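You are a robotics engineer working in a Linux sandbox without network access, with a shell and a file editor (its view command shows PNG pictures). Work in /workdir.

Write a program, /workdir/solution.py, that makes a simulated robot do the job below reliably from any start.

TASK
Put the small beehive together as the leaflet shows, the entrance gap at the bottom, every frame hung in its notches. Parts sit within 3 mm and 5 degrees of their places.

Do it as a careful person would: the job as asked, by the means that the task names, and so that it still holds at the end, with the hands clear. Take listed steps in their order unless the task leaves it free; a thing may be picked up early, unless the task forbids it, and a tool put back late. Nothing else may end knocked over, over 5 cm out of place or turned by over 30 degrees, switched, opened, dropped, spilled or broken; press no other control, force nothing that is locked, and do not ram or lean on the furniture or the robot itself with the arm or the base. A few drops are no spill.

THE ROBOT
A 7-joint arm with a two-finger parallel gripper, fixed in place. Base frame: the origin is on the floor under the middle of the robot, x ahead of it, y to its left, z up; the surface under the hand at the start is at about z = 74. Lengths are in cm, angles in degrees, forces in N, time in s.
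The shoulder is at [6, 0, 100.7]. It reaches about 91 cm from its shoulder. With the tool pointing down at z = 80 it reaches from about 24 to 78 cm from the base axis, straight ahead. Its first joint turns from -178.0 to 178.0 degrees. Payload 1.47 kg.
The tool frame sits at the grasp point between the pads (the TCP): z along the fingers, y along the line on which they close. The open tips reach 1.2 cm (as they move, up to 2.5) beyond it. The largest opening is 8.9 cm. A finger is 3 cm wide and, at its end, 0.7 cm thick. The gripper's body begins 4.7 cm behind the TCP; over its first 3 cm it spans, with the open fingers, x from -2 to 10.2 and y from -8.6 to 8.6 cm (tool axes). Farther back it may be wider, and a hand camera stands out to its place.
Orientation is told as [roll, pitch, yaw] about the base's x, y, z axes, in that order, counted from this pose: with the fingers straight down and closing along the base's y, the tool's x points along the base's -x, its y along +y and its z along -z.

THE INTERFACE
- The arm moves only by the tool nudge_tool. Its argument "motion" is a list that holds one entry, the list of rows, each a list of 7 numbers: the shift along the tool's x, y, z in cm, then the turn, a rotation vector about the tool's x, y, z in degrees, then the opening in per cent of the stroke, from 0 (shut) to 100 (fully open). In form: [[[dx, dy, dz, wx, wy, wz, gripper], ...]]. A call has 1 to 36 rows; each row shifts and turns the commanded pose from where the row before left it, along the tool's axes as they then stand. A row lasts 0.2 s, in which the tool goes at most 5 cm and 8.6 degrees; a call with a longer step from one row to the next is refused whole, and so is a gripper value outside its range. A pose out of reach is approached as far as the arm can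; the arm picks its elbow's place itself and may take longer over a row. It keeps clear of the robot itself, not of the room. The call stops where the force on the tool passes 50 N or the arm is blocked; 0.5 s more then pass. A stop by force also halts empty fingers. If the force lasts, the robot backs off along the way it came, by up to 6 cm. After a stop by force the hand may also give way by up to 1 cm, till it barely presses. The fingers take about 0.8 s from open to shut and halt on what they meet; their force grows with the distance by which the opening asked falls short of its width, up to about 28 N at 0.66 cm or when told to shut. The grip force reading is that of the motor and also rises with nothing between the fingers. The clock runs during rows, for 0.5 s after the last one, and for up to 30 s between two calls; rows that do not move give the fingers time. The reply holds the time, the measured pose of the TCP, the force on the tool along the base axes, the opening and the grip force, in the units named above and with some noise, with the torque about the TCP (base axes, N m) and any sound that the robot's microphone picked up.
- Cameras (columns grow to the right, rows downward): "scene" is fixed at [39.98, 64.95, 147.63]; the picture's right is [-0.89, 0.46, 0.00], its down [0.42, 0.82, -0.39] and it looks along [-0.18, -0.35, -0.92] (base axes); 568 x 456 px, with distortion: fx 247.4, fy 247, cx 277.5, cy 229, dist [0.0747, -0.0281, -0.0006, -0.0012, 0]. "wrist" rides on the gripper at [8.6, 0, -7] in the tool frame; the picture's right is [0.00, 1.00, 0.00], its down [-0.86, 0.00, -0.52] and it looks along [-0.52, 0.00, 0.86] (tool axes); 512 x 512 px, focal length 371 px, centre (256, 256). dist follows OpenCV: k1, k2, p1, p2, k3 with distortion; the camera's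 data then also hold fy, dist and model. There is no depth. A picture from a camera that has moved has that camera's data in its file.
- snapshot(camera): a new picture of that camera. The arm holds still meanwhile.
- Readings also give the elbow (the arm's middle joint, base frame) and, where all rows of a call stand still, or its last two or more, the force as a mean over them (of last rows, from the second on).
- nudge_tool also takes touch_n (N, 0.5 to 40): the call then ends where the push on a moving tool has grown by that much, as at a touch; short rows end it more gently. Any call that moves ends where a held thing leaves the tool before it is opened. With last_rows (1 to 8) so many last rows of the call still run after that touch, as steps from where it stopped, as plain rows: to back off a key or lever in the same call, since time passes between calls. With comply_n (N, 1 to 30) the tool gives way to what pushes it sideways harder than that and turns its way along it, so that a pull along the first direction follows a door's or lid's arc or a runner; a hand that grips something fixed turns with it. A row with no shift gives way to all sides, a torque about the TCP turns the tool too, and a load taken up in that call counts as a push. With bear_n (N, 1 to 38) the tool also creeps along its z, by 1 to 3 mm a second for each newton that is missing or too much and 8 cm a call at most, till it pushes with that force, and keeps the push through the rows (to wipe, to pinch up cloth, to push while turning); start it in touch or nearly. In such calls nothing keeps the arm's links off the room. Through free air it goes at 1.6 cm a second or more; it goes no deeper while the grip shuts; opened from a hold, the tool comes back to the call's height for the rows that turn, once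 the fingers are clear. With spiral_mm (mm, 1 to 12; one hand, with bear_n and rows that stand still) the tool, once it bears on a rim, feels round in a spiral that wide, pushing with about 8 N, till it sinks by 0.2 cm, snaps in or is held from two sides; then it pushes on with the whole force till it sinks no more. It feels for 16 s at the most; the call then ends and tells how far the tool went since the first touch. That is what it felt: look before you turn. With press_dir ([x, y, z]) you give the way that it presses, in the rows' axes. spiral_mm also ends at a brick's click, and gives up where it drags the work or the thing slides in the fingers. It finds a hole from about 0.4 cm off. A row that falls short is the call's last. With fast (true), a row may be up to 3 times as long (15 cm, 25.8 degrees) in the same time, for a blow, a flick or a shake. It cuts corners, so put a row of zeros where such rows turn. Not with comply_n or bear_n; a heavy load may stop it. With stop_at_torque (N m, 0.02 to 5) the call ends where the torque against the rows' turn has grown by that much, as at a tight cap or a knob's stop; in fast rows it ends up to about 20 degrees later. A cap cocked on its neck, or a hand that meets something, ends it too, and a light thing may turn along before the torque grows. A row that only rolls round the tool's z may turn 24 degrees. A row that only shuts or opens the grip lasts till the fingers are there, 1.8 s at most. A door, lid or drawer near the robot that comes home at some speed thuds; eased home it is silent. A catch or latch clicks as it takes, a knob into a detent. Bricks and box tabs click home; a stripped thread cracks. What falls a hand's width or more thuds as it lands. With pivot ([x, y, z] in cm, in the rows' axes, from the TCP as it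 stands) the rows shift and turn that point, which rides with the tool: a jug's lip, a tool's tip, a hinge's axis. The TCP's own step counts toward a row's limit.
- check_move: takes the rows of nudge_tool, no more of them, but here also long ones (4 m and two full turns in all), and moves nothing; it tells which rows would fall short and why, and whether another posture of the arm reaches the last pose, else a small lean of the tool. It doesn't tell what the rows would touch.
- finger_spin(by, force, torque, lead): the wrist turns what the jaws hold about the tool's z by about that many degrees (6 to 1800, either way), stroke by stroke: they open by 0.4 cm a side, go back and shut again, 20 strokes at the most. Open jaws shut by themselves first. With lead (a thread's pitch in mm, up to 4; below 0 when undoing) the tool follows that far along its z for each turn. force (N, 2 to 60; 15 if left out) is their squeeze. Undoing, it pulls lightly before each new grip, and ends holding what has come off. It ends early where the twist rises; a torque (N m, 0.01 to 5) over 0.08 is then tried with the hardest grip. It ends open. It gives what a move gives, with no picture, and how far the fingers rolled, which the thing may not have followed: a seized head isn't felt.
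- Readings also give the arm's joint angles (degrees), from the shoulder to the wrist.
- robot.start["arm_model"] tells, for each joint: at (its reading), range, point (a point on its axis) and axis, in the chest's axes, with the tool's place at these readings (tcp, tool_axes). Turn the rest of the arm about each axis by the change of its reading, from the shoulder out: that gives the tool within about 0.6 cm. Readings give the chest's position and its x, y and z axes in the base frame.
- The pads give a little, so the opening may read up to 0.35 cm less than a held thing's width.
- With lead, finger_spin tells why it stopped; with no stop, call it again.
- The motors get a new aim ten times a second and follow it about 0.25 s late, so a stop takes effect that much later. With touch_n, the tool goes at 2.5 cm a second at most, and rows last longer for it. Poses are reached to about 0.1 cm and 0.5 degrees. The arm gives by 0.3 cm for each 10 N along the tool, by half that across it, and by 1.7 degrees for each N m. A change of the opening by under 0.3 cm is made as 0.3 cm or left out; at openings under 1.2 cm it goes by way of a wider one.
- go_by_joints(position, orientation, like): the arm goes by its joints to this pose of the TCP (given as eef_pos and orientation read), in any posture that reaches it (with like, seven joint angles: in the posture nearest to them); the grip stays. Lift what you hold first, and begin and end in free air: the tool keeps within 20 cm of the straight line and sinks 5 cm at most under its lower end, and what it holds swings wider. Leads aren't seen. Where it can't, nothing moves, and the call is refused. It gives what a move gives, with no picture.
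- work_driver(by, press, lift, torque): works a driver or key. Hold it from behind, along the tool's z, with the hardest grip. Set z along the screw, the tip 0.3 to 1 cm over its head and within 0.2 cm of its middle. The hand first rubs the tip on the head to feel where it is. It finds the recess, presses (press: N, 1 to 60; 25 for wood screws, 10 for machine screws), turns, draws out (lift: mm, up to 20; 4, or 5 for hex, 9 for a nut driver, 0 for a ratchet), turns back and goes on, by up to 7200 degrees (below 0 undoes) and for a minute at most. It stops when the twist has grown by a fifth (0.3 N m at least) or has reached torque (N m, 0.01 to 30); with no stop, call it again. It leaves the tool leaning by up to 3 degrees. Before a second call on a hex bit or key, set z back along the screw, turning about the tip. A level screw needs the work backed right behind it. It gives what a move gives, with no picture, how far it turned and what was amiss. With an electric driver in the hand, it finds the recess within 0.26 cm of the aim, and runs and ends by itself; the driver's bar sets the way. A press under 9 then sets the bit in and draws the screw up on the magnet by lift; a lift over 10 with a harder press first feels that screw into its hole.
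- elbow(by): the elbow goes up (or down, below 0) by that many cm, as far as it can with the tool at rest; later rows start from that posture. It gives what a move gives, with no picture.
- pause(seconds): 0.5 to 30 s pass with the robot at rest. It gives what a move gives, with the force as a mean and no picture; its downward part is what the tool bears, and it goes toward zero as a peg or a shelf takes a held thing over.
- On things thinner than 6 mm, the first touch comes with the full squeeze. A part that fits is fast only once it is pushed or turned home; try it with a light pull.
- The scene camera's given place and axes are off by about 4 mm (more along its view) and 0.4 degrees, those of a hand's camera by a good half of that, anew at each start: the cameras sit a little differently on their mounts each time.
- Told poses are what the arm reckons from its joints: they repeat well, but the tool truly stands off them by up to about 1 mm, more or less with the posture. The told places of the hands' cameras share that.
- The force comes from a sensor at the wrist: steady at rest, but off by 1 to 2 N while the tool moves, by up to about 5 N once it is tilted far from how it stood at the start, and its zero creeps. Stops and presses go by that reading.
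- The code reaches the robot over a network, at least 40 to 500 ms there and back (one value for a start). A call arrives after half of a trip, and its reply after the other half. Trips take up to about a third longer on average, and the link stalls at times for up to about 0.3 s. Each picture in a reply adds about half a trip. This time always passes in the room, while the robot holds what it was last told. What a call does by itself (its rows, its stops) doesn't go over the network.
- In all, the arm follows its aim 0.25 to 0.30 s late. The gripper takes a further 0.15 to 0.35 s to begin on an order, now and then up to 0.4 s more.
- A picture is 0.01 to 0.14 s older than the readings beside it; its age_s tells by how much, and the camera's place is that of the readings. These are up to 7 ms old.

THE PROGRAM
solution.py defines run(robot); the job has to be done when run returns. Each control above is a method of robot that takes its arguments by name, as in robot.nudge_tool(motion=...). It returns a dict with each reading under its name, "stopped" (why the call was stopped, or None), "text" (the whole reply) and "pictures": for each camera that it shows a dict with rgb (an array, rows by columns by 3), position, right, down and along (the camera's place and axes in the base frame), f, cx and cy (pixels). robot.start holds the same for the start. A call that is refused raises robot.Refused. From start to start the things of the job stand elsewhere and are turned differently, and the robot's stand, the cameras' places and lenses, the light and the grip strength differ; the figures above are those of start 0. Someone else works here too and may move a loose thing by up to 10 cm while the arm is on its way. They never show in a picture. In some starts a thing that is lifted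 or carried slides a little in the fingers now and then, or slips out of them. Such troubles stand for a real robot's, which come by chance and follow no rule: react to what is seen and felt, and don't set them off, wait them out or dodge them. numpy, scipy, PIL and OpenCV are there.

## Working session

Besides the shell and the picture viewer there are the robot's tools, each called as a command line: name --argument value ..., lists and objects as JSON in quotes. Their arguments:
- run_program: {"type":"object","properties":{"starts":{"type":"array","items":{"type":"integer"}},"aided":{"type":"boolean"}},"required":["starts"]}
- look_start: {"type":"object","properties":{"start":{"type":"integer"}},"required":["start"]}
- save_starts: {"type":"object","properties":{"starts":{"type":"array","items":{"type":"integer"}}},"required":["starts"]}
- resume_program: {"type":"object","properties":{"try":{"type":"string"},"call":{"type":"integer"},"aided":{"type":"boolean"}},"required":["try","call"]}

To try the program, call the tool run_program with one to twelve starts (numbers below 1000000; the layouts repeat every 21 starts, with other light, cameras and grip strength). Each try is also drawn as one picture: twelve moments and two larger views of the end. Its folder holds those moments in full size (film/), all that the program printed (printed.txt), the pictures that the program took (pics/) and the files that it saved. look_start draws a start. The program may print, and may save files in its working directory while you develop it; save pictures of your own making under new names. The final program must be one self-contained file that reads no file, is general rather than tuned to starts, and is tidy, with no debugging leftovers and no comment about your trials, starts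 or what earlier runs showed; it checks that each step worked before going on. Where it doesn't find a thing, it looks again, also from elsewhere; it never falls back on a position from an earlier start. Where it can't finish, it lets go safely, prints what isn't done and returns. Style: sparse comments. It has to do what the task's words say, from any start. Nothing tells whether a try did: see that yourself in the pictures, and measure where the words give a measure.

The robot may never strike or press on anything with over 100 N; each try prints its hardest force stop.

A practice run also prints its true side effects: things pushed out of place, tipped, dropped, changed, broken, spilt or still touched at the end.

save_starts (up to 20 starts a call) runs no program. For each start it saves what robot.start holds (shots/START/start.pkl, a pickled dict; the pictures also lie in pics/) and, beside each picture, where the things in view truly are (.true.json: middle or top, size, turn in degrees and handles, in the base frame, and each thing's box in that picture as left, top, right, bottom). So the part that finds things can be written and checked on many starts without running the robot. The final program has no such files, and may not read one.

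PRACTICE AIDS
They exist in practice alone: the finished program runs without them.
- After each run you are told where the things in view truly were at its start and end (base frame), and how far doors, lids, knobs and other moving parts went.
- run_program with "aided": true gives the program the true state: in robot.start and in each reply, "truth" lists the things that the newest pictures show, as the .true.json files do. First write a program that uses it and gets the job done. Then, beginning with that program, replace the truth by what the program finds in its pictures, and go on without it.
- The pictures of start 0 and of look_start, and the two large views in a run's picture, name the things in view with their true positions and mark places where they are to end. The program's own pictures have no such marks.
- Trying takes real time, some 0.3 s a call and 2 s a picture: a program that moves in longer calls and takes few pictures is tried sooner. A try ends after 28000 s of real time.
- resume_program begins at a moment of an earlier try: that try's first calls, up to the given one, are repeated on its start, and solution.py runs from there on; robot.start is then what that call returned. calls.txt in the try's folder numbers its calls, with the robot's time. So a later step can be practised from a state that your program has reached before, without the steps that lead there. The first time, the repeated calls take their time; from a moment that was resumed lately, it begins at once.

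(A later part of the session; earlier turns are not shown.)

```bash
cd /workdir; cat src/30_fit* src/40_find*
```

```text
# ---------------------------------------------------------------- fitting shapes to the edges in pictures

RESTING = (5, 5, 0.01, 0.01, 0.01, 20)


class View:
    """One picture of the hand camera, with the tool's pose and opening at the time."""

    def __init__(self, picture, tool, width, mount):
        self.rgb = picture['rgb'].astype(np.float32)
        self.f, self.centre = picture['f'], np.array([picture['cx'], picture['cy']]) - 0.5
        axes = Rotation.from_matrix(np.column_stack([picture[k] for k in ('right', 'down', 'along')]))
        self.camera = pose(picture['position'], axes.as_matrix()) @ mount
        self.tool, self.fingers = tool, Shape(finger_boxes(width))
        self.soft, self.level = cv2.GaussianBlur(self.rgb, (0, 0), 1), np.median(self.rgb.max(2))
        coarse = np.dstack(np.meshgrid(*(np.arange(0.0, n + 8, 8) for n in self.rgb.shape[1::-1])))
        hit = cast(self.camera, self.rays(coarse).reshape(-1, 3), [(self.fingers, tool)])[2]
        self.clear = (hit == NONE).reshape(coarse.shape[:2]).astype(np.float32)

    def pixels(self, in_camera):
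        return self.centre + self.f * in_camera[..., :2] / np.maximum(in_camera[..., 2:], 0.1)

    def rays(self, pixels):
        return np.concatenate([(pixels - self.centre) / self.f, np.ones(pixels.shape[:-1] + (1,))], -1)

    def inside(self, pixels, margin=3):
        return ((pixels > margin) & (pixels < np.array(self.rgb.shape[1::-1]) - 1 - margin)).all(-1)


def sample(image, pixels, mode=cv2.INTER_LINEAR):
    pixels = pixels.astype(np.float32)
    return cv2.remap(image, pixels[..., 0], pixels[..., 1], mode, borderMode=cv2.BORDER_REPLICATE)


def cast(camera, rays, bodies):
    """Depth, face number and paint of what each ray meets first; bodies are (shape, pose) pairs."""
    depth = np.full(len(rays), np.inf)
    face, paint = np.full(len(rays), -1), np.full(len(rays), NONE)
    for number, (shape, T) in enumerate(bodies):
        local = inv(T) @ camera
        eye, d = local[:3, 3], rays @ local[:3, :3].T
        d[np.abs(d) < 1e-9] = 1e-9
        a, b = (shape.low - eye) / d, (shape.high - eye) / d
        which = np.flatnonzero(np.maximum(np.minimum(a, b).max(1), 0) < np.maximum(a, b).min(1))
        d = d[which]
        a, b = (shape.lo - eye) / d[:, None], (shape.hi - eye) / d[:, None]
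        entry, leave = np.minimum(a, b), np.maximum(a, b)
        for k in np.flatnonzero(shape.round):
            square = (d[:, :2] ** 2).sum(1)
            nearest = -(d[:, :2] @ eye[:2]) / square
            half = np.sqrt(np.maximum(nearest ** 2 - (eye[:2] @ eye[:2] - shape.hi[k, 0] ** 2) / square, 0))
            entry[:, k, :2], leave[:, k, :2] = (nearest - half)[:, None], (nearest + half)[:, None]
        near = entry.max(2)
        near[(near >= leave.min(2)) | (near < 0)] = np.inf
        rows, solid = np.arange(len(d)), near.argmin(1)
        axis = entry[rows, solid].argmax(1)
        first = near[rows, solid] < depth[which]
        depth[which[first]] = near[rows, solid][first]
        face[which[first]] = (1000 * number + shape.face[solid, 2 * axis + (d[rows, axis] < 0)])[first]
        paint[which[first]] = shape.paint[solid][first]
    return depth, face, paint


def outline(view, shape, T, points):
    """These edge points in the camera's frame and as pixels, the edges' normals and their foreshortening."""
    local = inv(view.camera) @ T
    p = apply(local, shape.points[points])
    pixels = view.pixels(p)
    t = view.pixels(p + 0.01 * shape.tangents[points] @ local[:3, :3].T) - pixels
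    length = np.maximum(norm(t), 1e-9)
    return p, pixels, t[:, ::-1] * [-1, 1] / length[:, None], length * p[:, 2] / (0.01 * view.f)


def clean_edges(view, shape, T, others):
    """The edge points with a plain face on both sides, and how surely each shows: less so within one paint."""
    p, pixels, normal, stretch = outline(view, shape, T, slice(None))
    points = np.flatnonzero(view.inside(pixels, 6) & (p[:, 2] > 2) & (stretch > 0.3))
    bodies = [(shape, T), (view.fingers, view.tool), *others]
    points = points[cast(view.camera, view.rays(pixels[points]), bodies)[0] > p[points, 2] - 0.1]
    probes = pixels[points] + np.array([-3.5, -0.7, 0.7, 3.5])[:, None, None] * normal[points]
    _, face, paint = (a.reshape(4, -1) for a in cast(view.camera, view.rays(probes).reshape(-1, 3), bodies))
    good = (face[0] == face[1]) & (face[2] == face[3]) & (face[1] != face[2]) & (paint != HAND).all(0)
    return points[good], np.where(paint[1] == paint[2], 0.35, 1.0)[good]


def find_edges(view, pixels, normal, reach):
    """For each point, how far along its normal the picture's edge lies, and how much to trust that."""
    offsets = np.arange(-reach - 3, reach + 3.1, 0.5)
    across = pixels[:, None] + offsets[:, None] * normal[:, None]
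    sideways = (normal[:, ::-1] * [-1, 1])[:, None]
    profile = sum(sample(view.rgb, across + k * sideways, cv2.INTER_CUBIC) for k in (-2, -1, 0, 1, 2)) / 5
    step = np.zeros(profile.shape[:2])
    step[:, 2:-2] = norm(profile[:, 4:] - profile[:, :-4])
    contrast = step / (profile.mean(2) + 40)
    peak = np.zeros(step.shape, bool)
    peak[:, 6:-6] = ((step >= np.roll(step, 1, 1)) & (step > np.roll(step, -1, 1)))[:, 6:-6]
    merit = peak * contrast / (contrast + 0.15) * np.exp(-0.5 * (offsets / reach) ** 2)
    rows, best = np.arange(len(step)), np.clip(merit.argmax(1), 1, len(offsets) - 2)
    a, b, c = (step[rows, best + k] for k in (-1, 0, 1))
    found = offsets[best] + 0.25 * np.clip((a - c) / np.minimum(a - 2 * b + c, -1e-6), -1, 1)
    return found, peak[rows, best] * np.clip((contrast[rows, best] - 0.04) / 0.2, 0, 1)


def jacobians(view, T, body_points, p, normal):
    """Change of the offsets along the normals with a twist of the body, and with one of the camera."""
    g = np.column_stack([normal, -(normal * p[:, :2]).sum(1) / p[:, 2]]) * (view.f / p[:, 2:])
    h = g @ (inv(view.camera) @ T)[:3, :3]
    return np.hstack([h, np.radians(np.cross(body_points, h))]), -np.hstack([g, np.radians(np.cross(p, g))])


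def oriented_edges(image, floor):
    """Edge directions as doubled-angle vectors, whose length saturates above the floor."""
    gx, gy = (cv2.Sobel(image, cv2.CV_32F, *order).reshape(*image.shape[:2], -1) for order in ((1, 0), (0, 1)))
    xx, yy, xy = (gx * gx).sum(2), (gy * gy).sum(2), (gx * gy).sum(2)
    return np.dstack([xx - yy, 2 * xy]) / (xx + yy + floor ** 2)[..., None]


def ramp(value, start, end):
    return np.clip((value - start) / (end - start), 0, 1)


def likeness(view, pixels):
    """How much the picture looks like each paint at these pixels, by paint."""
    hue, vivid, value = np.moveaxis(cv2.cvtColor(sample(view.soft, pixels), cv2.COLOR_RGB2HSV), -1, 0)
    warm = ramp(hue, 80, 65)
    wood = ramp(hue, 27, 35) * warm * np.maximum(ramp(vivid, 0.15, 0.3), ramp(value, 235, 250))
    return {WOOD: wood, MESH: 1 - wood,
            YELLOW: wood * ramp(hue, 34, 42),
            GREEN: ramp(hue, 60, 85) * ramp(hue, 190, 175) * ramp(vivid, 0.05, 0.15),
            BLUE: ramp(hue, 180, 195) * ramp(hue, 250, 235) * ramp(vivid, 0.15, 0.3),
            RED: ramp(np.abs(wrap(hue - 2)), 16, 10) * ramp(vivid, 0.25, 0.4),
            WHITE: ramp(vivid, 0.3, 0.2) * ramp(value / view.level, 0.4, 0.7)}


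def colour_match(views, shape, T, others):
    """The share of the shape's visible faces that has the right colour."""
    corners = apply(T, list(itertools.product(*zip(shape.low, shape.high))))
    scores = [np.zeros(0)]
    for view in views:
        box = np.clip(view.pixels(apply(inv(view.camera), corners)), 0, view.centre * 2)
        pixels = np.stack(np.meshgrid(*np.linspace(box.min(0), box.max(0), 24).T), -1).reshape(1, -1, 2)
        _, face, paint = cast(view.camera, view.rays(pixels[0]), [(shape, T), (view.fingers, view.tool), *others])
        scores += [like[0, (face // 1000 == 0) & (paint == key)] for key, like in likeness(view, pixels).items()]
    scores = np.concatenate(scores)
    return scores.sum() / (len(scores) + 1)


def match_edges(view, shape, T, edges, reach, pivot=np.eye(4)):
    """Offsets, weights and Jacobians of these edge points; from near by, a pixel counts for less."""
    p, pixels, normal, _ = outline(view, shape, T, edges)
    offsets, weights = find_edges(view, pixels, normal, reach)
    of_body, of_camera = jacobians(view, T @ pivot, apply(inv(pivot), shape.points[edges]), p, normal)
    scale = 1 / np.hypot(1, 13 / p[:, 2:])
    return offsets * scale[:, 0], weights, of_body * scale, of_camera * scale


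def robust_step(J, offsets, weights, spread, drift, reach):
    """The step that best explains the offsets, given a prior of that spread from which we stand off by drift."""
    step, prior = np.zeros(J.shape[1]), np.asarray(spread, float) ** -2.0
    for scale in np.geomspace(reach / 2, 0.5, 8):
        w = weights / (1 + ((offsets - J @ step) / scale) ** 2) ** 2
        information = J.T @ (J * w[:, None]) + np.diag(prior)
        step = np.linalg.solve(information, J.T @ (w * offsets) - prior * drift)
    return step


@dataclass
class Fit:
    T: np.ndarray
    support: float = 0.0
    weakest: float = 0.0
    count: int = 0

    @property
    def merit(self):
        return self.support + self.weakest

    @property
    def sound(self):
        return self.support > 0.72 and self.weakest > 0.55


def fit(views, shape, start, others, spread, pivot=np.eye(4)):
    """Moves the shape onto the pictures' edges; support is the share of its edges that they then show.

    The spread tells how far it may lie off the start, along and about the axes of pivot.
    """
    T = start
    for number, reach in enumerate((6, 4, 2.5, 2.5)):
        if number in (0, 3):
            visible = [(view, *clean_edges(view, shape, T, others)) for view in views]
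            visible = [entry for entry in visible if len(entry[1]) > 5]
        if not visible:
            return Fit(start)
        parts = [match_edges(view, shape, T, edges, reach, pivot) for view, edges, _ in visible]
        offsets, weights, J, _ = (np.concatenate(part) for part in zip(*parts))
        step = robust_step(J, offsets, weights, spread, twist_of(inv(start @ pivot) @ T @ pivot), reach)
        T = T @ pivot @ step_of(step) @ inv(pivot)
    sure = np.concatenate([sure for *_, sure in visible])
    shown = sure * weights * (np.abs(offsets - J @ step) < 1.0)
    ways = np.concatenate([np.abs(shape.tangents[edges]).argmax(1) for _, edges, _ in visible])
    weakest = min((shown[ways == way].sum() + 1) / (sure[ways == way].sum() + 1) for way in (0, 1))
    return Fit(T, shown.sum() / sure.sum(), weakest, len(offsets))


def sweep(view, shape, T, others, moves):
    """Of these moves of the shape (in the base frame), the pose that lies best on the picture's edges."""
    edges, _ = clean_edges(view, shape, T, others)
    if len(edges) < 10:
        return T
    edges = edges[::len(edges) // 250 + 1]
    normal = outline(view, shape, T, edges)[2]
    doubled = np.column_stack([normal[:, 0] ** 2 - normal[:, 1] ** 2, 2 * normal[:, 0] * normal[:, 1]])
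    image = cv2.GaussianBlur(view.rgb, (0, 0), 1.5)
    field = cv2.GaussianBlur(oriented_edges(image, 0.25 * (image.mean(2) + 40)), (0, 0), 1.5)
    local = inv(view.camera) @ moves @ T
    pixels = view.pixels(shape.points[edges] @ local[:, :3, :3].transpose(0, 2, 1) + local[:, None, :3, 3])
    scores = np.maximum((sample(field, pixels) * doubled).sum(2), 0) * view.inside(pixels)
    return moves[scores.sum(1).argmax()] @ T


def mount_error(views, bodies):
    """How the camera sits off its told place, from things that stand still in all the views."""
    poses, error = [T for _, T in bodies], np.eye(4)
    told = [view.camera for view in views]
    visible = [(view, k, clean_edges(view, *bodies[k], bodies[:k] + bodies[k + 1:])[0][::2])
               for view in views for k in range(len(bodies))]
    for reach in (6, 4, 3, 2.5):
        parts = []
        for view, k, edges in visible:
            if len(edges) > 5:
                offsets, weights, of_body, of_camera = match_edges(view, bodies[k][0], poses[k], edges, reach)
                J = np.zeros((len(edges), 6 + 6 * len(bodies)))
                J[:, :6], J[:, 6 + 6 * k:12 + 6 * k] = of_camera, of_body
                parts.append((J, offsets, weights))
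        drift = np.concatenate([twist_of(error)] + [twist_of(inv(a) @ b) for (_, a), b in zip(bodies, poses)])
        step = robust_step(*map(np.concatenate, zip(*parts)), (0.3,) * 6 + RESTING * len(bodies), drift, reach)
        error = error @ step_of(step[:6])
        poses = [T @ step_of(twist) for T, twist in zip(poses, step[6:].reshape(-1, 6))]
        for view, camera in zip(views, told):
            view.camera = camera @ error
    return error, poses


# ---------------------------------------------------------------- finding things

CELL = 0.4


@dataclass(eq=False)
class Thing:
    kind: str
    T: np.ndarray
    placed: bool = False

    @property
    def shape(self):
        return SHAPES[self.kind]


def bodies(things):
    return [(thing.shape, thing.T) for thing in things]


def plane_map(views, grid, z, paint):
    """What the views agree on in the level plane at z: likeness to the paint, and edges."""
    total, count = np.zeros(grid.shape[:2] + (3,), np.float32), np.full(grid.shape[:2], 0.3, np.float32)
    points = np.dstack([grid, np.full(grid.shape[:2], z)])
    for view in views:
        p = apply(inv(view.camera), points)
        pixels = view.pixels(p)
        seen = view.inside(pixels) & (p[..., 2] > 5)
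        if not seen.any():
            continue
        box = np.s_[tuple(slice(k.min(), k.max() + 1) for k in np.nonzero(seen))]
        pixels = pixels[box]
        seen = seen[box] & (sample(view.clear, pixels / 8) > 0.99)
        image = sample(view.soft, pixels)
        edges = oriented_edges(image, 0.6 * (image.mean(2) + 40))
        total[box] += seen[..., None] * np.dstack([likeness(view, pixels)[paint], edges])
        count[box] += seen
    return total / count[..., None]


@functools.cache
def templates(kind, tilt, height, paint):
    """The shape's faces at that height as seen from above, for every few degrees of yaw."""
    shape, rest = SHAPES[kind], pose(rot=turn(tilt))
    size = int(norm(np.maximum(-shape.low, shape.high)[:2] if kind != 'leaflet' else [21]) / CELL) + 4
    axis = np.arange(-3 * size - 1, 3 * size + 2) * CELL / 3
    rays = np.dstack([*np.meshgrid(axis, -axis), np.full((len(axis),) * 2, 1e4)]) / 1e4
    depth, _, paints = cast(pose(1e4 * UP, turn([180, 0, 0])), rays.reshape(-1, 3), [(shape, rest)])
    z, paints = (1e4 - depth).reshape(len(axis), -1), paints.reshape(len(axis), -1)
    face = (np.abs(z - height) < (0.6 if kind == 'leaflet' else 0.2)) & (paints != NONE)
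    own = (np.abs(z - height) < 1) & (paints == paint)
    round_it = cv2.dilate(own.astype(np.uint8), np.ones((13, 13))).astype(bool) & (paints != paint)
    layers = np.dstack([own / own.sum() - round_it / round_it.sum(), face]).astype(np.float32)
    result = []
    for yaw in range(0, {'bung': 1, 'floor': 360, 'leaflet': 360}.get(kind, 180), 4):
        spun = cv2.warpAffine(layers, cv2.getRotationMatrix2D((3 * size + 1,) * 2, -yaw, 1), layers.shape[:2])
        small = cv2.resize(spun, (2 * size + 1,) * 2, interpolation=cv2.INTER_AREA)
        edges = oriented_edges(small[..., 1].copy(), 2.0)
        result.append((yaw, np.dstack([9 * small[..., 0], edges / norm(edges).sum()]).astype(np.float32)))
    return size, result


def candidates(views, area, kind, tilt, lift, height, paint, most):
    """Likely poses of such a thing in the area, resting tilted so with its origin lift over the table."""
    size, turned = templates(kind, tilt, height, paint)
    axes = (np.arange(low - size * CELL, high + size * CELL, CELL) for low, high in zip(*area))
    grid = np.dstack(np.meshgrid(*axes))
    features = plane_map(views, grid, TABLE + lift + height, paint)
    scores = np.array([cv2.matchTemplate(features, template, cv2.TM_CCORR) for _, template in turned])
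    best = scores.max(0)
    peaks = np.argwhere(best == cv2.dilate(best, np.ones((7, 7))))
    peaks = sorted(peaks, key=lambda k: -best[tuple(k)])[:most]
    return [(best[i, j], flat(*grid[i + size, j + size], TABLE + lift, turned[scores[:, i, j].argmax()][0])
             @ pose(rot=turn(tilt))) for i, j in peaks]


LEVEL = (0, 0, 0)
# How each kind may rest: tilt, lift, and the height and paint of its most telling faces.
RESTS = {
    'leaflet': [((60, 0, 0), 0.5, 0.6, WHITE)],
    'brood box': [(LEVEL, 0, 11.2, BLUE)],
    'honey box': [(LEVEL, 0, 8.5, YELLOW)],
    'floor': [(LEVEL, 0, 4.0, GREEN)],
    'roof': [(LEVEL, 0, 4.2, WHITE)],
    'deep frame': [(LEVEL, 0.6, 9.2, WOOD), (LEVEL, 0, 9.2, WOOD)],
    'shallow frame': [(LEVEL, 0.6, 5.7, WOOD), (LEVEL, 0, 5.7, WOOD)],
    'crown board': [(LEVEL, 0, 1.1, WOOD)],
    'excluder': [(LEVEL, 0, 1.1, WOOD)],
    'entrance block': [(LEVEL, 0, 2.7, RED)],
    'bung': [(LEVEL, 0, 1.9, WOOD)],
}


def footprint(thing):
    corners = apply(thing.T, list(itertools.product(*zip(thing.shape.low, thing.shape.high))))
    return cv2.convexHull(corners[:, :2].astype(np.float32))


def overlap(a, b):
    first, second = footprint(a), footprint(b)
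    return cv2.intersectConvexConvex(first, second)[0] / min(cv2.contourArea(first), cv2.contourArea(second))


def detect(views, area, kinds, known):
    """Finds as many things of these kinds (a list, with repeats) as it can, apart from the known ones."""
    rated, solid = [], [thing for thing in known if thing.kind != 'rack']
    for kind in dict.fromkeys(kinds):
        for rest in RESTS[kind]:
            for score, T in candidates(views, area, kind, *rest, kinds.count(kind) + (7 if 'frame' in kind else 2)):
                if score < 0.55 or any(overlap(Thing(kind, T), other) > 0.2 for other in solid):
                    continue
                found = fit(views, SHAPES[kind], T, bodies(solid), RESTING)
                colour = colour_match(views, SHAPES[kind], found.T, bodies(solid))
                if found.support > 0.35 and colour > 0.45:
                    rated.append((score ** 2 * found.support * colour, Thing(kind, found.T)))
    wanted, things = list(kinds), []
    for merit, thing in sorted(rated, key=lambda pair: -pair[0]):
        if thing.kind in wanted and merit > 0.2 and all(overlap(thing, other) < 0.2 for other in things):
            wanted.remove(thing.kind)
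            things.append(thing)
            LOG('detect', thing.kind, round(merit, 2), thing.T[:3, 3].round(2), round(yaw_of(thing.T), 1))
    return things
```

```bash
cd /workdir; cat src/50_arm* src/60_plan*
```

```text
# ---------------------------------------------------------------- the arm

DOWN = np.diag([-1.0, 1.0, -1.0])
SHOULDER = np.array([6.0, 0.0, 100.7])
UPPER_ARM, FOREARM, WRIST_OFFSET, HAND_LENGTH = 29.77, 35.12, 7.6, 24.7
STROKE = 8.89


def azimuth(p):
    return np.degrees(np.arctan2(p[1] - SHOULDER[1], p[0] - SHOULDER[0]))


def radius(p):
    return norm(p[:2] - SHOULDER[:2])


def from_polar(q):
    """The tool's pose for (azimuth, radius, z, spin, tilt, tilt); spin is its yaw counted from the azimuth."""
    p = np.r_[SHOULDER[:2], q[2]] + turn(UP * q[0])[:, 0] * q[1]
    return pose(p, turn(UP * (q[0] + q[3])) @ turn([q[4], q[5], 0]) @ DOWN)


def to_polar(T):
    p, rot = T[:3, 3], T[:3, :3] @ DOWN
    axis = np.cross(UP, rot[:, 2])
    tilt = axis / max(norm(axis), 1e-9) * tilt_of(rot)
    level = turn(-tilt) @ rot
    return np.r_[azimuth(p), radius(p), p[2], (yaw_of(level) - azimuth(p)) % 360, (tilt @ level)[:2]]


def pointing(target, distance, spin, outward=0.0):
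    """The tool pointing at the target from that far, its fingers leaning away from the shoulder."""
    rot = turn(UP * azimuth(target)) @ turn([0, -outward, 0]) @ turn(UP * spin) @ DOWN
    return pose(target - distance * rot[:, 2], rot)


def lifted(T, by):
    return pose(UP * by) @ T


def wrist_centre(T):
    axis = T[:3, 2]
    flange = T[:3, 3] - HAND_LENGTH * axis - SHOULDER
    across = flange - axis * (flange @ axis)
    return flange - WRIST_OFFSET * across / norm(across)


def spare_reach(T):
    distance = norm(wrist_centre(T))
    return min(UPPER_ARM + FOREARM - 0.6 - distance, distance - 20, radius(T[:3, 3]) - 18)


def spare_spin(T):
    sideways = np.degrees(np.arcsin(T[:3, 2] @ turn(UP * azimuth(T[:3, 3]))[:, 1]))
    return 160 - abs(to_polar(T)[3] - 180) - 1.5 * abs(sideways)


def corner_angle(a, b, opposite):
    return np.degrees(np.arccos(np.clip((a * a + b * b - opposite ** 2) / (2 * a * b), -1, 1)))


def plain_posture(T):
    """Roughly the joint angles for this pose with the elbow straight up."""
    w, q = wrist_centre(T), to_polar(T)
    second = np.degrees(np.arctan2(norm(w[:2]), w[2])) - corner_angle(UPPER_ARM, norm(w), FOREARM) - 10.2
    fourth = 202.9 - corner_angle(UPPER_ARM, FOREARM, norm(w))
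    outward = np.degrees(np.arcsin(T[:3, 2] @ turn(UP * q[0])[:, 0]))
    return [float(a) for a in (azimuth(w + SHOULDER), second, 0, fourth, 0, 180 - second - fourth - outward, 180 - q[3])]


def split(start, end, step, angle):
    """Poses on the straight way from start to end, at most so far apart."""
    shift, vector = end[:3, 3] - start[:3, 3], twist_of(inv(start) @ end)[3:]
    count = int(max(norm(shift) / step, norm(vector) / angle)) + 1
    return [pose(start[:3, 3] + shift * t, start[:3, :3] @ turn(vector * t)) for t in np.arange(1, count + 1) / count]


def arc(start, end):
    """Poses on the way round the shoulder between two polar poses, a row apart."""
    change = np.abs(end - start)
    length = norm([np.radians(change[0]) * max(start[1], end[1]), change[1], change[2]])
    angle = norm([abs(end[0] + end[3] - start[0] - start[3]), change[4], change[5]])
    count = int(max(length / 4.5, angle / 7.5)) + 1
    return [from_polar(q) for q in np.linspace(start, end, count + 1)[1:]]


class Arm:
    """Keeps the commanded pose (aim) beside the measured one (tool)."""

    def __init__(self, robot):
        self.robot = robot
        self.read(robot.start)
        self.aim, self.opening, self.mount = self.tool, STROKE, np.eye(4)

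    def read(self, reply):
        self.tool = pose(reply['eef_pos'], Rotation.from_euler('xyz', reply['orientation'], True).as_matrix() @ DOWN)
        self.width, self.joints, self.stopped = reply['width'], reply['joint angles'], reply['stopped']
        self.force, self.torque = np.array(reply['ft_force']), np.array(reply['torque'])

    def follow(self, poses, **options):
        """Goes through the poses, one a row; False if it stopped on the way."""
        for first in range(0, len(poses), 36):
            path = [self.aim] + poses[first:first + 36]
            rows = [[*map(float, twist_of(inv(a) @ b)), 100 * self.opening / STROKE] for a, b in zip(path, path[1:])]
            self.read(self.robot.nudge_tool(motion=[rows], **options))
            self.aim = path[-1]
            if self.stopped:
                way = [T for a, b in zip(path, path[1:]) for T in split(a, b, 0.05, 0.5)]
                self.aim = min(way, key=lambda T: norm(T[:3, 3] - self.tool[:3, 3]))
            miss = twist_of(inv(self.aim) @ self.tool)
            if norm(miss[:3]) > 0.16 or norm(miss[3:]) > 0.8:
                self.aim = self.tool
            if self.stopped or norm(miss[:3]) > 1.5:
                return False
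        return True

    def move(self, T, step=3.0, angle=6.0, **options):
        return self.follow(split(self.aim, T, step, angle), **options)

    def rise(self, by, **options):
        return self.move(lifted(self.aim, by), **options)

    def straighten(self):
        """Brings a drifted elbow back up, with the tool at its place."""
        if abs(self.joints[2]) > 25:
            angles = Rotation.from_matrix(self.aim[:3, :3] @ DOWN).as_euler('xyz', True)
            try:
                self.read(self.robot.go_by_joints(position=self.aim[:3, 3].tolist(), orientation=angles.tolist(),
                                                  like=plain_posture(self.aim)))
            except self.robot.Refused:
                pass

    def fingers(self, opening):
        self.opening = opening
        self.follow([self.aim])

    def rest(self):
        self.read(self.robot.pause(seconds=0.5))

    def view(self):
        self.rest()
        return View(self.robot.snapshot(camera='wrist')['pictures']['wrist'], self.tool, self.width, self.mount)


# ---------------------------------------------------------------- room for the hand, and grips

def skin(boxes, spacing):
    """Points all over the faces of these boxes."""
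    points = []
    for box in boxes:
        axes = [np.linspace(a, b, int((b - a) / spacing) + 2) for a, b in zip(box[0:6:2], box[1:6:2])]
        grid = np.stack(np.meshgrid(*axes, indexing='ij'), -1)
        inner = np.zeros(grid.shape[:3], bool)
        inner[1:-1, 1:-1, 1:-1] = True
        points.append(grid[~inner])
    return np.vstack(points)


@functools.cache
def hand_points(opening):
    """Points on the finger ends, and on the rest of the hand."""
    wide = opening / 2 + 4.2
    body = [(-2, 2, -wide, wide, -7.7, -4.7), (-3.8, 3.8, -6, 6, -20, -7.7), (2, 10.4, -1.8, 1.8, -12, -5.5),
            (-7, -3.8, -2, 2, -16, -9), (-5, 5, -5, 5, -32, -20)]
    return skin(finger_boxes(opening)[:4], 0.5), skin(body + finger_boxes(opening)[4:], 1.5)


def distance(points, things, most=5.0):
    """The least distance from the points to the things, below 0 where they sink in."""
    least = most
    for thing in things:
        shape, p = thing.shape, apply(inv(thing.T), points)
        p = p[((p > shape.low - least) & (p < shape.high + least)).all(1), None]
        if len(p):
            gap = np.maximum(shape.lo - p, p - shape.hi)
            least = min(least, (norm(np.maximum(gap, 0)) + np.minimum(gap.max(2), 0)).min())
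    return min(least, points[:, 2].min() - TABLE)


def forearm_points(T):
    w = wrist_centre(T)
    ahead = turn(UP * azimuth(w + SHOULDER))
    elbow = UPPER_ARM * ahead @ turn([0, plain_posture(T)[1] + 10.2, 0]) @ UP
    return SHOULDER + np.linspace(w, elbow, 12)


def body_room(T, opening, things):
    return min(distance(apply(T, hand_points(opening)[1]), things), distance(forearm_points(T), things, 12) - 7)


@dataclass
class Bar:
    """A part of a thing to pinch: the middle of its top, its direction, and how the fingers may take it."""
    top: tuple
    yaw: float
    thickness: float
    depth: float
    gap: float
    shifts: tuple = (0,)
    leans: tuple = (0,)
    skews: tuple = (0,)
    cost: float = 0.0


def walls(top, long_side, thickness, depth, leans):
    return ([Bar((0, y, top), 0, thickness, depth, 1.8, (0, 2.5, 5), leans) for y in (-long_side, long_side)]
            + [Bar((x, 0, top), 90, 1.2, depth, 1.8, (0, 2, 4), leans, cost=1.0) for x in (-8.6, 8.6)])


PARTING = 0.7
BARS = {
    'entrance block': [Bar((0, 0, 2.7), 0, 1.2, 1.8, 1.6, (0, 2, 4), (0, 15, 30))],
    'brood box': walls(11.2, 6.8, 1.4, 3.4, (0, 15)),
    'honey box': walls(8.5, 6.8, 1.4, 3.4, (0, 15)),
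    'deep frame': [Bar((0, 0, 9.2), 90, 1.6, 0.65, 0.7, (0, 1.5, 3), (0, 10, 20))],
    'shallow frame': [Bar((0, 0, 5.7), 90, 1.6, 0.65, 0.7, (0, 1.5, 3), (0, 10, 20))],
    'excluder': walls(1.1, 6.9, 1.2, 0.58, (0,)),
    'crown board': walls(1.1, 6.9, 1.2, 0.5, (0,)),
    'bung': [Bar((0, 0, 2.0), yaw, 3.3, 1.3, 1.4, leans=(0, 15, 30, 40)) for yaw in range(0, 180, 30)],
    'roof': [Bar((0, 0, 6.0), 0, 1.6, 1.55, 1.8, (0, 1.5, 3), (0, 15, 30, 45), (0, 15, 30, 45, 60))],
}


@dataclass
class Grip:
    """The tool in the thing's frame as it comes (entry), and once the jaws have turned the thing in line (held)."""
    bar: Bar
    entry: np.ndarray
    held: np.ndarray
    opening: float
    cost: float


def signed(values):
    return sorted({sign * value for value in values for sign in (-1, 1)})


@functools.cache
def grips(kind):
    result = []
    for bar in BARS[kind]:
        for flip, shift, lean, skew in itertools.product((0, 180), *map(signed, (bar.shifts, bar.leans, bar.skews))):
            middle = flat(*bar.top, bar.yaw + flip) @ pose((shift, 0, 0))
            dip = min(1.3 * abs(np.sin(np.radians(lean))), max(bar.depth - 0.5, 0.4))
            tool = pose((0, 0, dip - bar.depth), turn([0, lean, 0]) @ DOWN) @ pose((0, 0, -tip_reach(bar.thickness)))
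            across = (bar.thickness + 3.6 * abs(np.sin(np.radians(skew)))) / np.cos(np.radians(skew))
            cost = bar.cost + 1.5 * abs(shift) + abs(lean) / 8 + abs(skew) / 10
            result.append(Grip(bar, middle @ flat(yaw=skew) @ tool, middle @ tool, min(across + bar.gap, STROKE), cost))
    return sorted(result, key=lambda grip: grip.cost)


@functools.cache
def thing_points(kind):
    shape = SHAPES[kind]
    return skin([np.column_stack([shape.low, shape.high]).ravel()], 1.5)


def awkwardness(T, opening, lift, things):
    """What it costs to have the tool at T and straight above it; infinite where that can't be done."""
    reach, spin = min(spare_reach(T), spare_reach(lifted(T, lift))), spare_spin(T)
    if reach < 0 or spin < 0:
        return np.inf
    tips, body = distance(apply(T, hand_points(opening)[0]), things), body_room(T, opening, things)
    if tips < 0.03 or body < 0.4:
        return np.inf
    return (2 * ramp(reach, 2.5, 0) + 2 * ramp(spin, 25, 0) + ramp(spin, 160, 0)
            + ramp(tips, 0.4, 0) + 8 * ramp(body, 2.5, 0.4))


def choose_grip(thing, goals, lift, things):
    """The cost of the best grip with the best of the goals (a dict), that grip and that goal's key."""
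    others, best = [other for other in things if other is not thing], (np.inf, None, None)
    for grip in grips(thing.kind):
        if grip.cost > best[0]:
            break
        at_start = grip.cost + awkwardness(thing.T @ grip.entry, grip.opening, lift, others)
        if at_start < best[0] and not np.allclose(grip.entry, grip.held):
            turned = apply(lifted(thing.T @ grip.entry @ inv(grip.held), 0.5), thing_points(thing.kind))
            at_start += 30 * ramp(distance(turned, others), 0.4, -1)
        for key, goal in goals.items():
            if at_start < best[0]:
                parting = lifted(goal @ grip.held, 0.25)
                cost = at_start + awkwardness(parting, grip.bar.thickness + PARTING, lift, others)
                best = min(best, (cost, grip, key), key=lambda option: option[0])
    return best


def within_reach(q, z):
    """The polar pose q at height z, drawn in as far as the arm needs."""
    q = np.r_[q[:2], z, q[3:]]
    while spare_reach(from_polar(q)) < 0.3 and q[1] > 40:
        q[1] -= 0.5
    return q


def route(start, end, room):
    """The lowest way up, round and down between two polar poses that leaves room, else the roomiest."""
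    ends = [(from_polar(q)[:3, 3], room(from_polar(q))) for q in (start, end)]
    best = (-np.inf, None)
    for z in np.arange(max(start[2], end[2]), 128, 3.0).tolist() or [max(start[2], end[2])]:
        stops = [start, within_reach(start, z), within_reach(end, z), end]
        legs = [arc(a, b) for a, b in zip(stops, stops[1:])]
        way = [T for leg in legs for T in leg]
        checked = [T for a, b in zip(way, way[1:]) for T in split(a, b, 2.5, 8)]
        slack = min(room(T) - min(4, *(gap - 0.3 + 0.3 * norm(T[:3, 3] - p) for p, gap in ends)) for T in checked)
        best = max(best, (slack, legs), key=lambda option: option[0])
        if slack >= 0:
            break
    return best[1]
```

```bash
cd /workdir; cat src/70_job*; cat dev/a.py dev/rec.py mkdev.sh build.sh sm.sh lg.sh
```

```text
# ---------------------------------------------------------------- the job

@dataclass
class Step:
    """A part, the parts it is lined up with, its place in the hive, how far it sinks into its fit and in all."""
    kind: str
    supports: tuple
    seat: tuple
    fit: float
    lift: float


SLOTS = (-6, -3, 0, 3, 6)
STEPS = [
    Step('entrance block', ('floor',), (0, -6.38, 1.2), 2.8, 4.0),
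    Step('brood box', ('floor',), (0, 0, 2.8), 1.2, 4.0),
    *(Step('deep frame', ('brood box',), (x, 0, 4.6), 0.9, 10.5) for x in SLOTS),
    Step('excluder', ('brood box',), (0, 0, 14.0), 0.0, 3.0),
    Step('honey box', ('excluder', 'brood box'), (0, 0, 13.1), 2.0, 4.0),
    *(Step('shallow frame', ('honey box',), (x, 0, 15.7), 0.9, 7.0) for x in SLOTS),
    Step('crown board', ('honey box',), (0, 0, 21.6), 0.0, 3.0),
    Step('bung', ('crown board',), (0, 0, 21.6), 0.4, 3.0),
    Step('roof', ('crown board', 'honey box'), (0, 0, 20.7), 2.0, 4.5),
]
LARGE = ['leaflet', 'floor', 'brood box', 'honey box', 'roof', 'crown board', 'excluder']
SMALL = [step.kind for step in STEPS if step.kind not in LARGE]
LIDS = ('excluder', 'crown board', 'roof')
WORKSPACE = ((-5, -80), (100, 85))
FREE = (1, 1, 0.3, 2, 2, 5)
SEATED = (1, 1, 0.05, 0.1, 0.1, 5)
AS_GRIPPED = (0.05, 0.03, 0.02, 0.5, 0.08, 0.1)
SLID = (0.5, 0.03, 0.3, 1.0, 3.0, 0.2)
NUDGES = ((0, 0), (0, 0), (0, 0.15), (0, -0.15), (0.15, 0), (-0.15, 0))


class Trouble(Exception):
    pass


def moves_about(centre, *ranges):
    """All moves that combine these shifts and turns along the axes of the pose centre."""
    twists = np.array(list(itertools.product(*ranges)), float)
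    moves = np.tile(np.eye(4), (len(twists), 1, 1))
    moves[:, :3, :3], moves[:, :3, 3] = turn(twists[:, 3:]), twists[:, :3]
    return centre @ moves @ inv(centre)


def span(most, step):
    return np.arange(-round(most / step), round(most / step) + 1) * step


def turns_of(kind):
    return range(0, 360, 30) if kind == 'bung' else (0, 180)


def best_of(expected, *rivals):
    rival = max(rivals, key=lambda found: found.merit)
    return rival if rival.merit > expected.merit + 0.2 else expected


def levelled(T, z):
    return flat(*T[:2, 3], z, yaw_of(T))


class Builder:
    def __init__(self, robot):
        self.arm, self.things = Arm(robot), []
        self.held, self.grip, self.bar = None, None, None

    def others(self, *things):
        return [other for other in self.things if other not in things]

    def the(self, kind):
        return next(thing for thing in self.things if thing.kind == kind)

    def goal(self, step, yaw=0):
        poses, heading = [self.the(kind).T for kind in step.supports], yaw_of(self.the('floor').T)
        heading += np.mean([wrap(yaw_of(T) - heading, 180) for T in poses])
        return flat(*np.mean(poses, 0)[:2, 3], TABLE, heading) @ flat(*step.seat, yaw)

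    # moving

    def room(self, T):
        others, opening = self.others(self.held), round(max(self.arm.width, self.arm.opening), 1)
        points = hand_points(opening)[0][::3]
        if self.held:
            points = np.vstack([points, apply(inv(self.grip), thing_points(self.held.kind))])
        return min(body_room(T, opening, others), distance(apply(T, points), others))

    def travel(self, T):
        arm = self.arm
        start = to_polar(arm.aim)
        start[3] = 180 - arm.joints[6] + wrap(start[3] - 180 + arm.joints[6])
        up, across, down = route(start, to_polar(T), self.room)
        if arm.follow(up + across) and self.room(arm.aim) > 3:
            arm.straighten()
        if arm.stopped or not arm.follow(down):
            raise Trouble(f'the way was cut short ({arm.stopped})')

    def hover(self, T, height):
        self.travel(from_polar(within_reach(to_polar(T), T[2, 3] + height)))

    # looking

    def view(self):
        view = self.arm.view()
        if self.held:
            self.expect_hold()
            self.measure_grip(view)
        return view

    def views_of(self, point, distance, spins):
        views = []
        for spin in spins:
            poses = (pointing(point, distance + more, spin, lean) for more in (0, 5, 10) for lean in (0, 15, 30, 45))
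            T = next((T for T in poses if spare_reach(T) > 0.5 and spare_spin(T) > 0 and self.room(T) > 3), None)
            if T is not None:
                self.travel(T)
                views.append(self.view())
        return views

    def sweep_table(self, shift=0):
        arm, views = self.arm, []
        arm.opening = STROKE
        arm.move(from_polar(within_reach(to_polar(arm.aim), max(arm.aim[2, 3], 114))))
        angles = np.arange(-66, 103, 14) + shift
        for number, angle in enumerate(angles if azimuth(arm.aim[:3, 3]) < 18 else angles[::-1]):
            distance, lean = ((61, 40), (48, 30))[(number + bool(shift)) % 2]
            self.travel(from_polar([angle, distance, 120, 180, 0, lean]))
            views.append(self.view())
        return views

    def survey(self):
        views = self.sweep_table()
        self.things = detect(views, WORKSPACE, LARGE, [])
        self.calibrate(views)
        self.take_note(detect(views, WORKSPACE, self.missing(), self.things))
        if self.missing():
            self.take_note(detect(views + self.sweep_table(7), WORKSPACE, self.missing(), self.things))
        if 'floor' in self.missing():
            raise Trouble('the floor was not found')
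        self.the('floor').placed = True
        self.calibrate(views + self.views_of(self.the('floor').T[:3, 3], 20, (60, 180, 300)))

    def missing(self):
        kinds = LARGE + SMALL
        for thing in self.others():
            if thing.kind in kinds:
                kinds.remove(thing.kind)
        return kinds

    def take_note(self, things):
        self.things += things
        for thing in things:
            if 'frame' in thing.kind and thing.T[2, 3] > TABLE + 0.3:
                self.things.append(Thing('rack', flat(*thing.T[:2, 3], TABLE, yaw_of(thing.T))))

    def calibrate(self, views):
        parts = [thing for thing in self.things if thing.kind not in ('leaflet', 'rack')]
        error, poses = mount_error(views, bodies(parts))
        self.arm.mount = self.arm.mount @ error
        for thing, T in zip(parts, poses):
            thing.T = T
        LOG('mount', twist_of(self.arm.mount).round(3).tolist())

    def measure(self, thing, views, spread=SEATED):
        """Updates the thing's pose from these views; False if they don't show it about there, None if it is hidden."""
        others = bodies(self.others(thing))
        found = fit(views, thing.shape, thing.T, others, spread)
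        if found.count < 25:
            LOG('measure', thing.kind, 'hidden', found.count)
            return None
        if not found.sound:
            moves = moves_about(thing.T, span(1.2, 0.12), span(1.2, 0.12), [0], [0], [0], span(8, 1))
            starts = (thing.T, sweep(views[-1], thing.shape, thing.T, others, moves))
            found = best_of(found, *(fit(views, thing.shape, start, others, FREE) for start in starts))
        colour = colour_match(views, thing.shape, found.T, others)
        LOG('measure', thing.kind, 'sup %.2f weak %.2f n %d col %.2f' % (found.support, found.weakest, found.count, colour), twist_of(inv(thing.T) @ found.T).round(2).tolist(), found.T[:3, 3].round(2).tolist())
        if found.support < 0.4 or found.weakest < 0.25 or found.support + colour < 0.85:
            return False
        thing.T = found.T
        return True

    def measure_hive(self, step, views):
        """Updates the pose of the step's first support, and of all that is joined to it."""
        if step.kind in LIDS:
            return None
        support = self.the(step.supports[0])
        before = support.T
        seen = self.measure(support, views)
        shift = levelled(support.T, before[2, 3]) @ inv(before)
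        support.T = before
        for thing in self.things:
            if thing.placed:
                thing.T = shift @ thing.T
        return seen

    def measure_grip(self, view):
        """Updates how the held thing sits in the fingers, which let it slide and pivot between their pads."""
        thing, others = self.held, bodies(self.others(self.held))
        T, pads = view.tool @ inv(self.grip), pose((0, 0, tip_reach(self.bar.thickness) - self.bar.depth / 2))
        found = first = fit([view], thing.shape, T, others, AS_GRIPPED, self.grip @ pads)
        if not found.sound:
            moves = moves_about(view.tool @ pads, span(1.2, 0.08), [0], span(0.64, 0.08), [0], span(14, 1), [0])
            starts = (T, sweep(view, thing.shape, T, others, moves))
            found = best_of(found, *(fit([view], thing.shape, start, others, SLID, self.grip @ pads) for start in starts))
        LOG('grip', thing.kind, found.count, *['%.2f/%.2f %s' % (f.support, f.weakest, twist_of(inv(T @ self.grip @ pads) @ f.T @ self.grip @ pads).round(2).tolist()) for f in ([first] if found is first else [first, found])], '' if found is first else 'SLID')
        thing.T = found.T if found.support > 0.3 else T
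        self.grip = inv(thing.T) @ view.tool

    def relocate(self, thing):
        """Looks for a thing that isn't where it was: first round there, then all over the table."""
        centre = np.r_[thing.T[:2, 3], TABLE + 3]
        self.arm.opening = STROKE
        views = self.views_of(centre, 28, (120, 180, 240))
        others = self.others(thing)
        found = detect(views, (centre[:2] - 16, centre[:2] + 16), [thing.kind], others)
        found = found or detect(self.sweep_table(), WORKSPACE, [thing.kind], others)
        if not found:
            raise Trouble(f'the {thing.kind} was not found')
        thing.T = found[0].T

    # handling

    def expect_hold(self):
        if self.arm.width < self.bar.thickness - 0.5:
            raise Trouble(f'the {self.held.kind} slipped out')

    def settle(self, T, point):
        """Steers the measured tool onto T, going by this point of the tool's frame."""
        arm, tried = self.arm, []
        arm.follow(split(arm.aim, T, 2, 4) + [T])
        for number in range(4):
            twist = twist_of(inv(arm.tool) @ T)[3:]
            miss = apply(T, point) - apply(arm.tool, point)
            tried.append((max(norm(miss[:2]) / 0.075, norm(twist) / 0.5), number, arm.aim))
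            if tried[-1][0] < 1 or number == 3:
                break
            spun = pose(point) @ pose(rot=turn(twist * (np.abs(twist) > 0.28) * 0.7)) @ pose(-point)
            arm.follow([pose(0.6 * miss) @ arm.aim @ spun] * 2)
        if min(tried)[0] < tried[-1][0] - 0.2:
            arm.follow([min(tried)[2]] * 2)
        LOG('settle', [float(round(t[0], 1)) for t in tried], (apply(T, point) - apply(arm.tool, point)).round(2).tolist(), twist_of(inv(arm.tool) @ T)[3:].round(1).tolist())

    def pick(self, thing, goals, lift):
        """Takes the thing with a grip that suits one of the goals (a dict), and returns that goal's key."""
        arm = self.arm
        for _ in range(4):
            cost, grip, choice = choose_grip(thing, goals, lift, self.things)
            if grip is None:
                raise Trouble(f'there is no room to take the {thing.kind}')
            LOG('plan', thing.kind, round(cost, 1), twist_of(grip.entry @ pose(rot=DOWN)).round(1).tolist())
            planned, arm.opening = thing.T, grip.opening
            self.hover(thing.T @ grip.entry, 11)
            if not self.measure(thing, [self.view()], FREE if tilt_of(thing.T) > 0.7 else SEATED):
                self.relocate(thing)
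            elif norm(thing.T[:3, 3] - planned[:3, 3]) < 0.8:
                break
        else:
            raise Trouble(f'the {thing.kind} could not be made out')
        T = thing.T @ grip.entry
        above = lifted(T, grip.bar.depth + 0.6)
        if not arm.move(lifted(above, 1), touch_n=8):
            raise Trouble(f'something is in the way to the {thing.kind}')
        self.settle(above, np.zeros(3))
        arm.rise(T[2, 3] - arm.tool[2, 3], step=0.2, touch_n=4)
        if arm.tool[2, 3] > T[2, 3] + 0.25:
            raise Trouble(f'the fingers did not get round the {thing.kind}')
        if arm.stopped:
            arm.rise(0.1)
        arm.fingers(0)
        if not -0.5 < arm.width - grip.bar.thickness < 0.3:
            raise Trouble(f'the fingers missed the {thing.kind}')
        self.held, self.bar = thing, grip.bar
        self.grip = grip.held @ step_of(twist_of(inv(T) @ arm.tool) * [1, 0, 1, 0, 1, 0])
        if not arm.rise(lift, step=1.0):
            raise Trouble(f'the {thing.kind} did not come up ({arm.stopped})')
        return choice

    def release(self):
        arm = self.arm
        self.held.T, self.held = arm.tool @ inv(self.grip), None
        arm.fingers(self.bar.thickness + PARTING)
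        arm.rise(self.bar.depth + 0.6, step=0.6)

    def place(self, step, yaw):
        arm, thing = self.arm, self.held
        self.hover(self.goal(step, yaw) @ self.grip, step.lift + 2.5)
        views = [self.view()]
        if self.measure_hive(step, views) is False:
            raise Trouble(f'the {step.supports[0]} is not where it was')
        arm.move(lifted(self.goal(step, yaw), step.lift) @ self.grip, step=1.5, angle=4)
        if not arm.move(lifted(self.goal(step, yaw), step.fit + 0.7) @ self.grip, step=0.5, touch_n=5):
            raise Trouble(f'the {thing.kind} caught on its way down')
        mating = UP * (thing.shape.high[2] - 0.7 if 'frame' in thing.kind else 0)
        for nudge in NUDGES:
            views.append(self.view())
            self.measure_hive(step, views[-1:] if len(views) > 2 else views)
            goal = self.goal(step, yaw)
            self.settle(lifted(goal @ flat(*nudge), step.fit + 0.5) @ self.grip, apply(inv(self.grip), mating))
            arm.rise(-step.fit - 1.4, step=0.12, touch_n=9)
            self.view()
            miss = twist_of(inv(goal) @ thing.T)
            LOG('touch', miss.round(2).tolist(), arm.force.tolist(), arm.torque.tolist())
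            if miss[2] < (0.2 if thing.kind == 'bung' else 0.3) and norm(miss[3:5]) < 2:
                return self.release()
            arm.rise(step.fit + 0.7 - miss[2], step=0.4)
        raise Trouble(f'the {thing.kind} does not go down')

    def check(self, step, thing, yaw):
        self.arm.move(from_polar(within_reach(to_polar(self.arm.aim), self.arm.aim[2, 3] + 9)))
        views = [self.view()]
        if step.kind in SMALL:
            self.measure_hive(step, views)
        thing.T = self.goal(step, yaw)
        seen = self.measure(thing, views)
        miss = twist_of(inv(self.goal(step, yaw)) @ thing.T)
        good = seen and norm(miss[:3]) < 0.25 and norm(miss[3:5]) < 2 and (abs(miss[5]) < 1.5 or thing.kind == 'bung')
        LOG('check', thing.kind, miss.round(2).tolist(), 'ok' if good else 'BAD')
        thing.T, thing.placed = levelled(thing.T, TABLE + step.seat[2]), True

    def do(self, step):
        thing = next(thing for thing in self.things if thing.kind == step.kind and not thing.placed)
        yaw = self.pick(thing, {yaw: self.goal(step, yaw) for yaw in turns_of(step.kind)}, step.lift)
        self.place(step, yaw)
        self.check(step, thing, yaw)


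def run(robot):
    b=Builder(robot); b.survey()
    for st in STEPS:
        LOG('=====',st.kind,st.seat); b.do(st)

import pickle as _pk, time as _tm
_log = open('log.txt', 'w')
def LOG(*a): print(*a, file=_log, flush=True)
class _Rec:
    def __init__(s, r): s._r = r; s.start = r.start; s.Refused = r.Refused; s.n = 0; s.last = r.start; s.calls = 0
    def __getattr__(s, name):
        def f(**k):
            s.calls += 1
            try: rep = getattr(s._r, name)(**k)
            except s.Refused as e:
                LOG('   #%d REFUSED' % s.calls, name, e); raise
            if name == 'snapshot':
                d = dict(rep); d['arm'] = {a: b for a, b in s.last.items() if a not in ('pictures', 'truth')}
                _pk.dump(d, open('V%03d.pkl' % s.n, 'wb')); LOG('   #%d view V%03d' % (s.calls, s.n)); s.n += 1
            elif 'eef_pos' in rep:
                s.last = rep
                extra = [l for l in rep['text'].split('\n') if l.split(':')[0] not in ('time','eef_pos','orientation','ft_force','torque','width','grasp_force','joint angles','elbow','chest position','chest axes',"joints allow a turn about the tool's z of")]
                if name != 'pause' or extra: LOG('   #%d' % s.calls, name[:5], len(k['motion'][0]) if 'motion' in k else '', rep['time'], rep['eef_pos'], rep['orientation'], 'F', rep['ft_force'], rep['torque'], 'w', rep['width'], rep['grasp_force'], 'j', [round(j) for j in rep['joint angles']], extra or '')
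            return rep
        return f
_run = run
def run(robot):
    t = _tm.process_time()
    try: _run(_Rec(robot))
    except Exception:
        import traceback; LOG(traceback.format_exc()); print(traceback.format_exc()[-600:])
    finally: LOG('cpu', round(_tm.process_time() - t))
_fits = []
def _wrap(name):
    f = getattr(Builder, name)
    def g(self, *a, **k):
        thing = self.held if name == 'measure_grip' else a[0]
        v = a[0] if name == 'measure_grip' else a[1][-1]
        before = v.tool @ inv(self.grip) if name == 'measure_grip' else thing.T
        r = f(self, *a, **k)
        _fits.append(dict(n=v.n, what=name, kind=thing.kind, before=before, after=thing.T, mount=self.arm.mount, grip=self.grip, bar=self.bar and (self.bar.thickness, self.bar.depth), others=[(t.kind, t.T) for t in self.others(thing)]))
        _pk.dump(_fits, open('fits.pkl', 'wb'))
        return r
    setattr(Builder, name, g)
_wrap('measure'); _wrap('measure_grip')
_view = Arm.view
def _v(self):
    v = _view(self); v.n = self.robot.n - 1
    return v
Arm.view = _v
#!/bin/bash
cd /workdir; ./build.sh; cat core.py "$@" dev/rec.py > solution.py
#!/bin/bash
cd /workdir; cat src/[1-8]*.py > core.py; cat src/[1-9]*.py > full.py
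#!/bin/bash
# sm.sh RUN : anomalies only
for d in /workdir/runs/$1*; do echo "## $(basename $d) views $(ls $d/V*.pkl | wc -l) checks $(grep -c '^check' $d/log.txt) touches $(grep -c '^touch' $d/log.txt)"
awk '/^=====/{st=$2" "$3" "$4} / view V/{v=$1" "$3} 
/SLID|BAD|Trouble|TROUBLE|REFUSED|Error|left|thud|sound|relocat/{print st" ["v"] "$0}
/^touch/{z=$4+0; if(z>0.25)print st" ["v"] "$0}
/^measure/&&/sup/{for(i=1;i<NF;i++){if($i=="sup")s=$(i+1); if($i=="weak")w=$(i+1)}; if(s<0.7||w<0.5)print st" ["v"] "$0}' $d/log.txt | cut -c1-${2:-230}; done
#!/bin/bash
# lg.sh RUN : short log
d=$(ls -d /workdir/runs/$1* | head -1); grep -v -E '#[0-9]+ (nudge|pause|go_by)' $d/log.txt | sed -E 's/^ +#([0-9]+) view (V[0-9]+)/[\1 \2]/' | awk '/^\[/{printf "%s ",$0; next}{print}'
```

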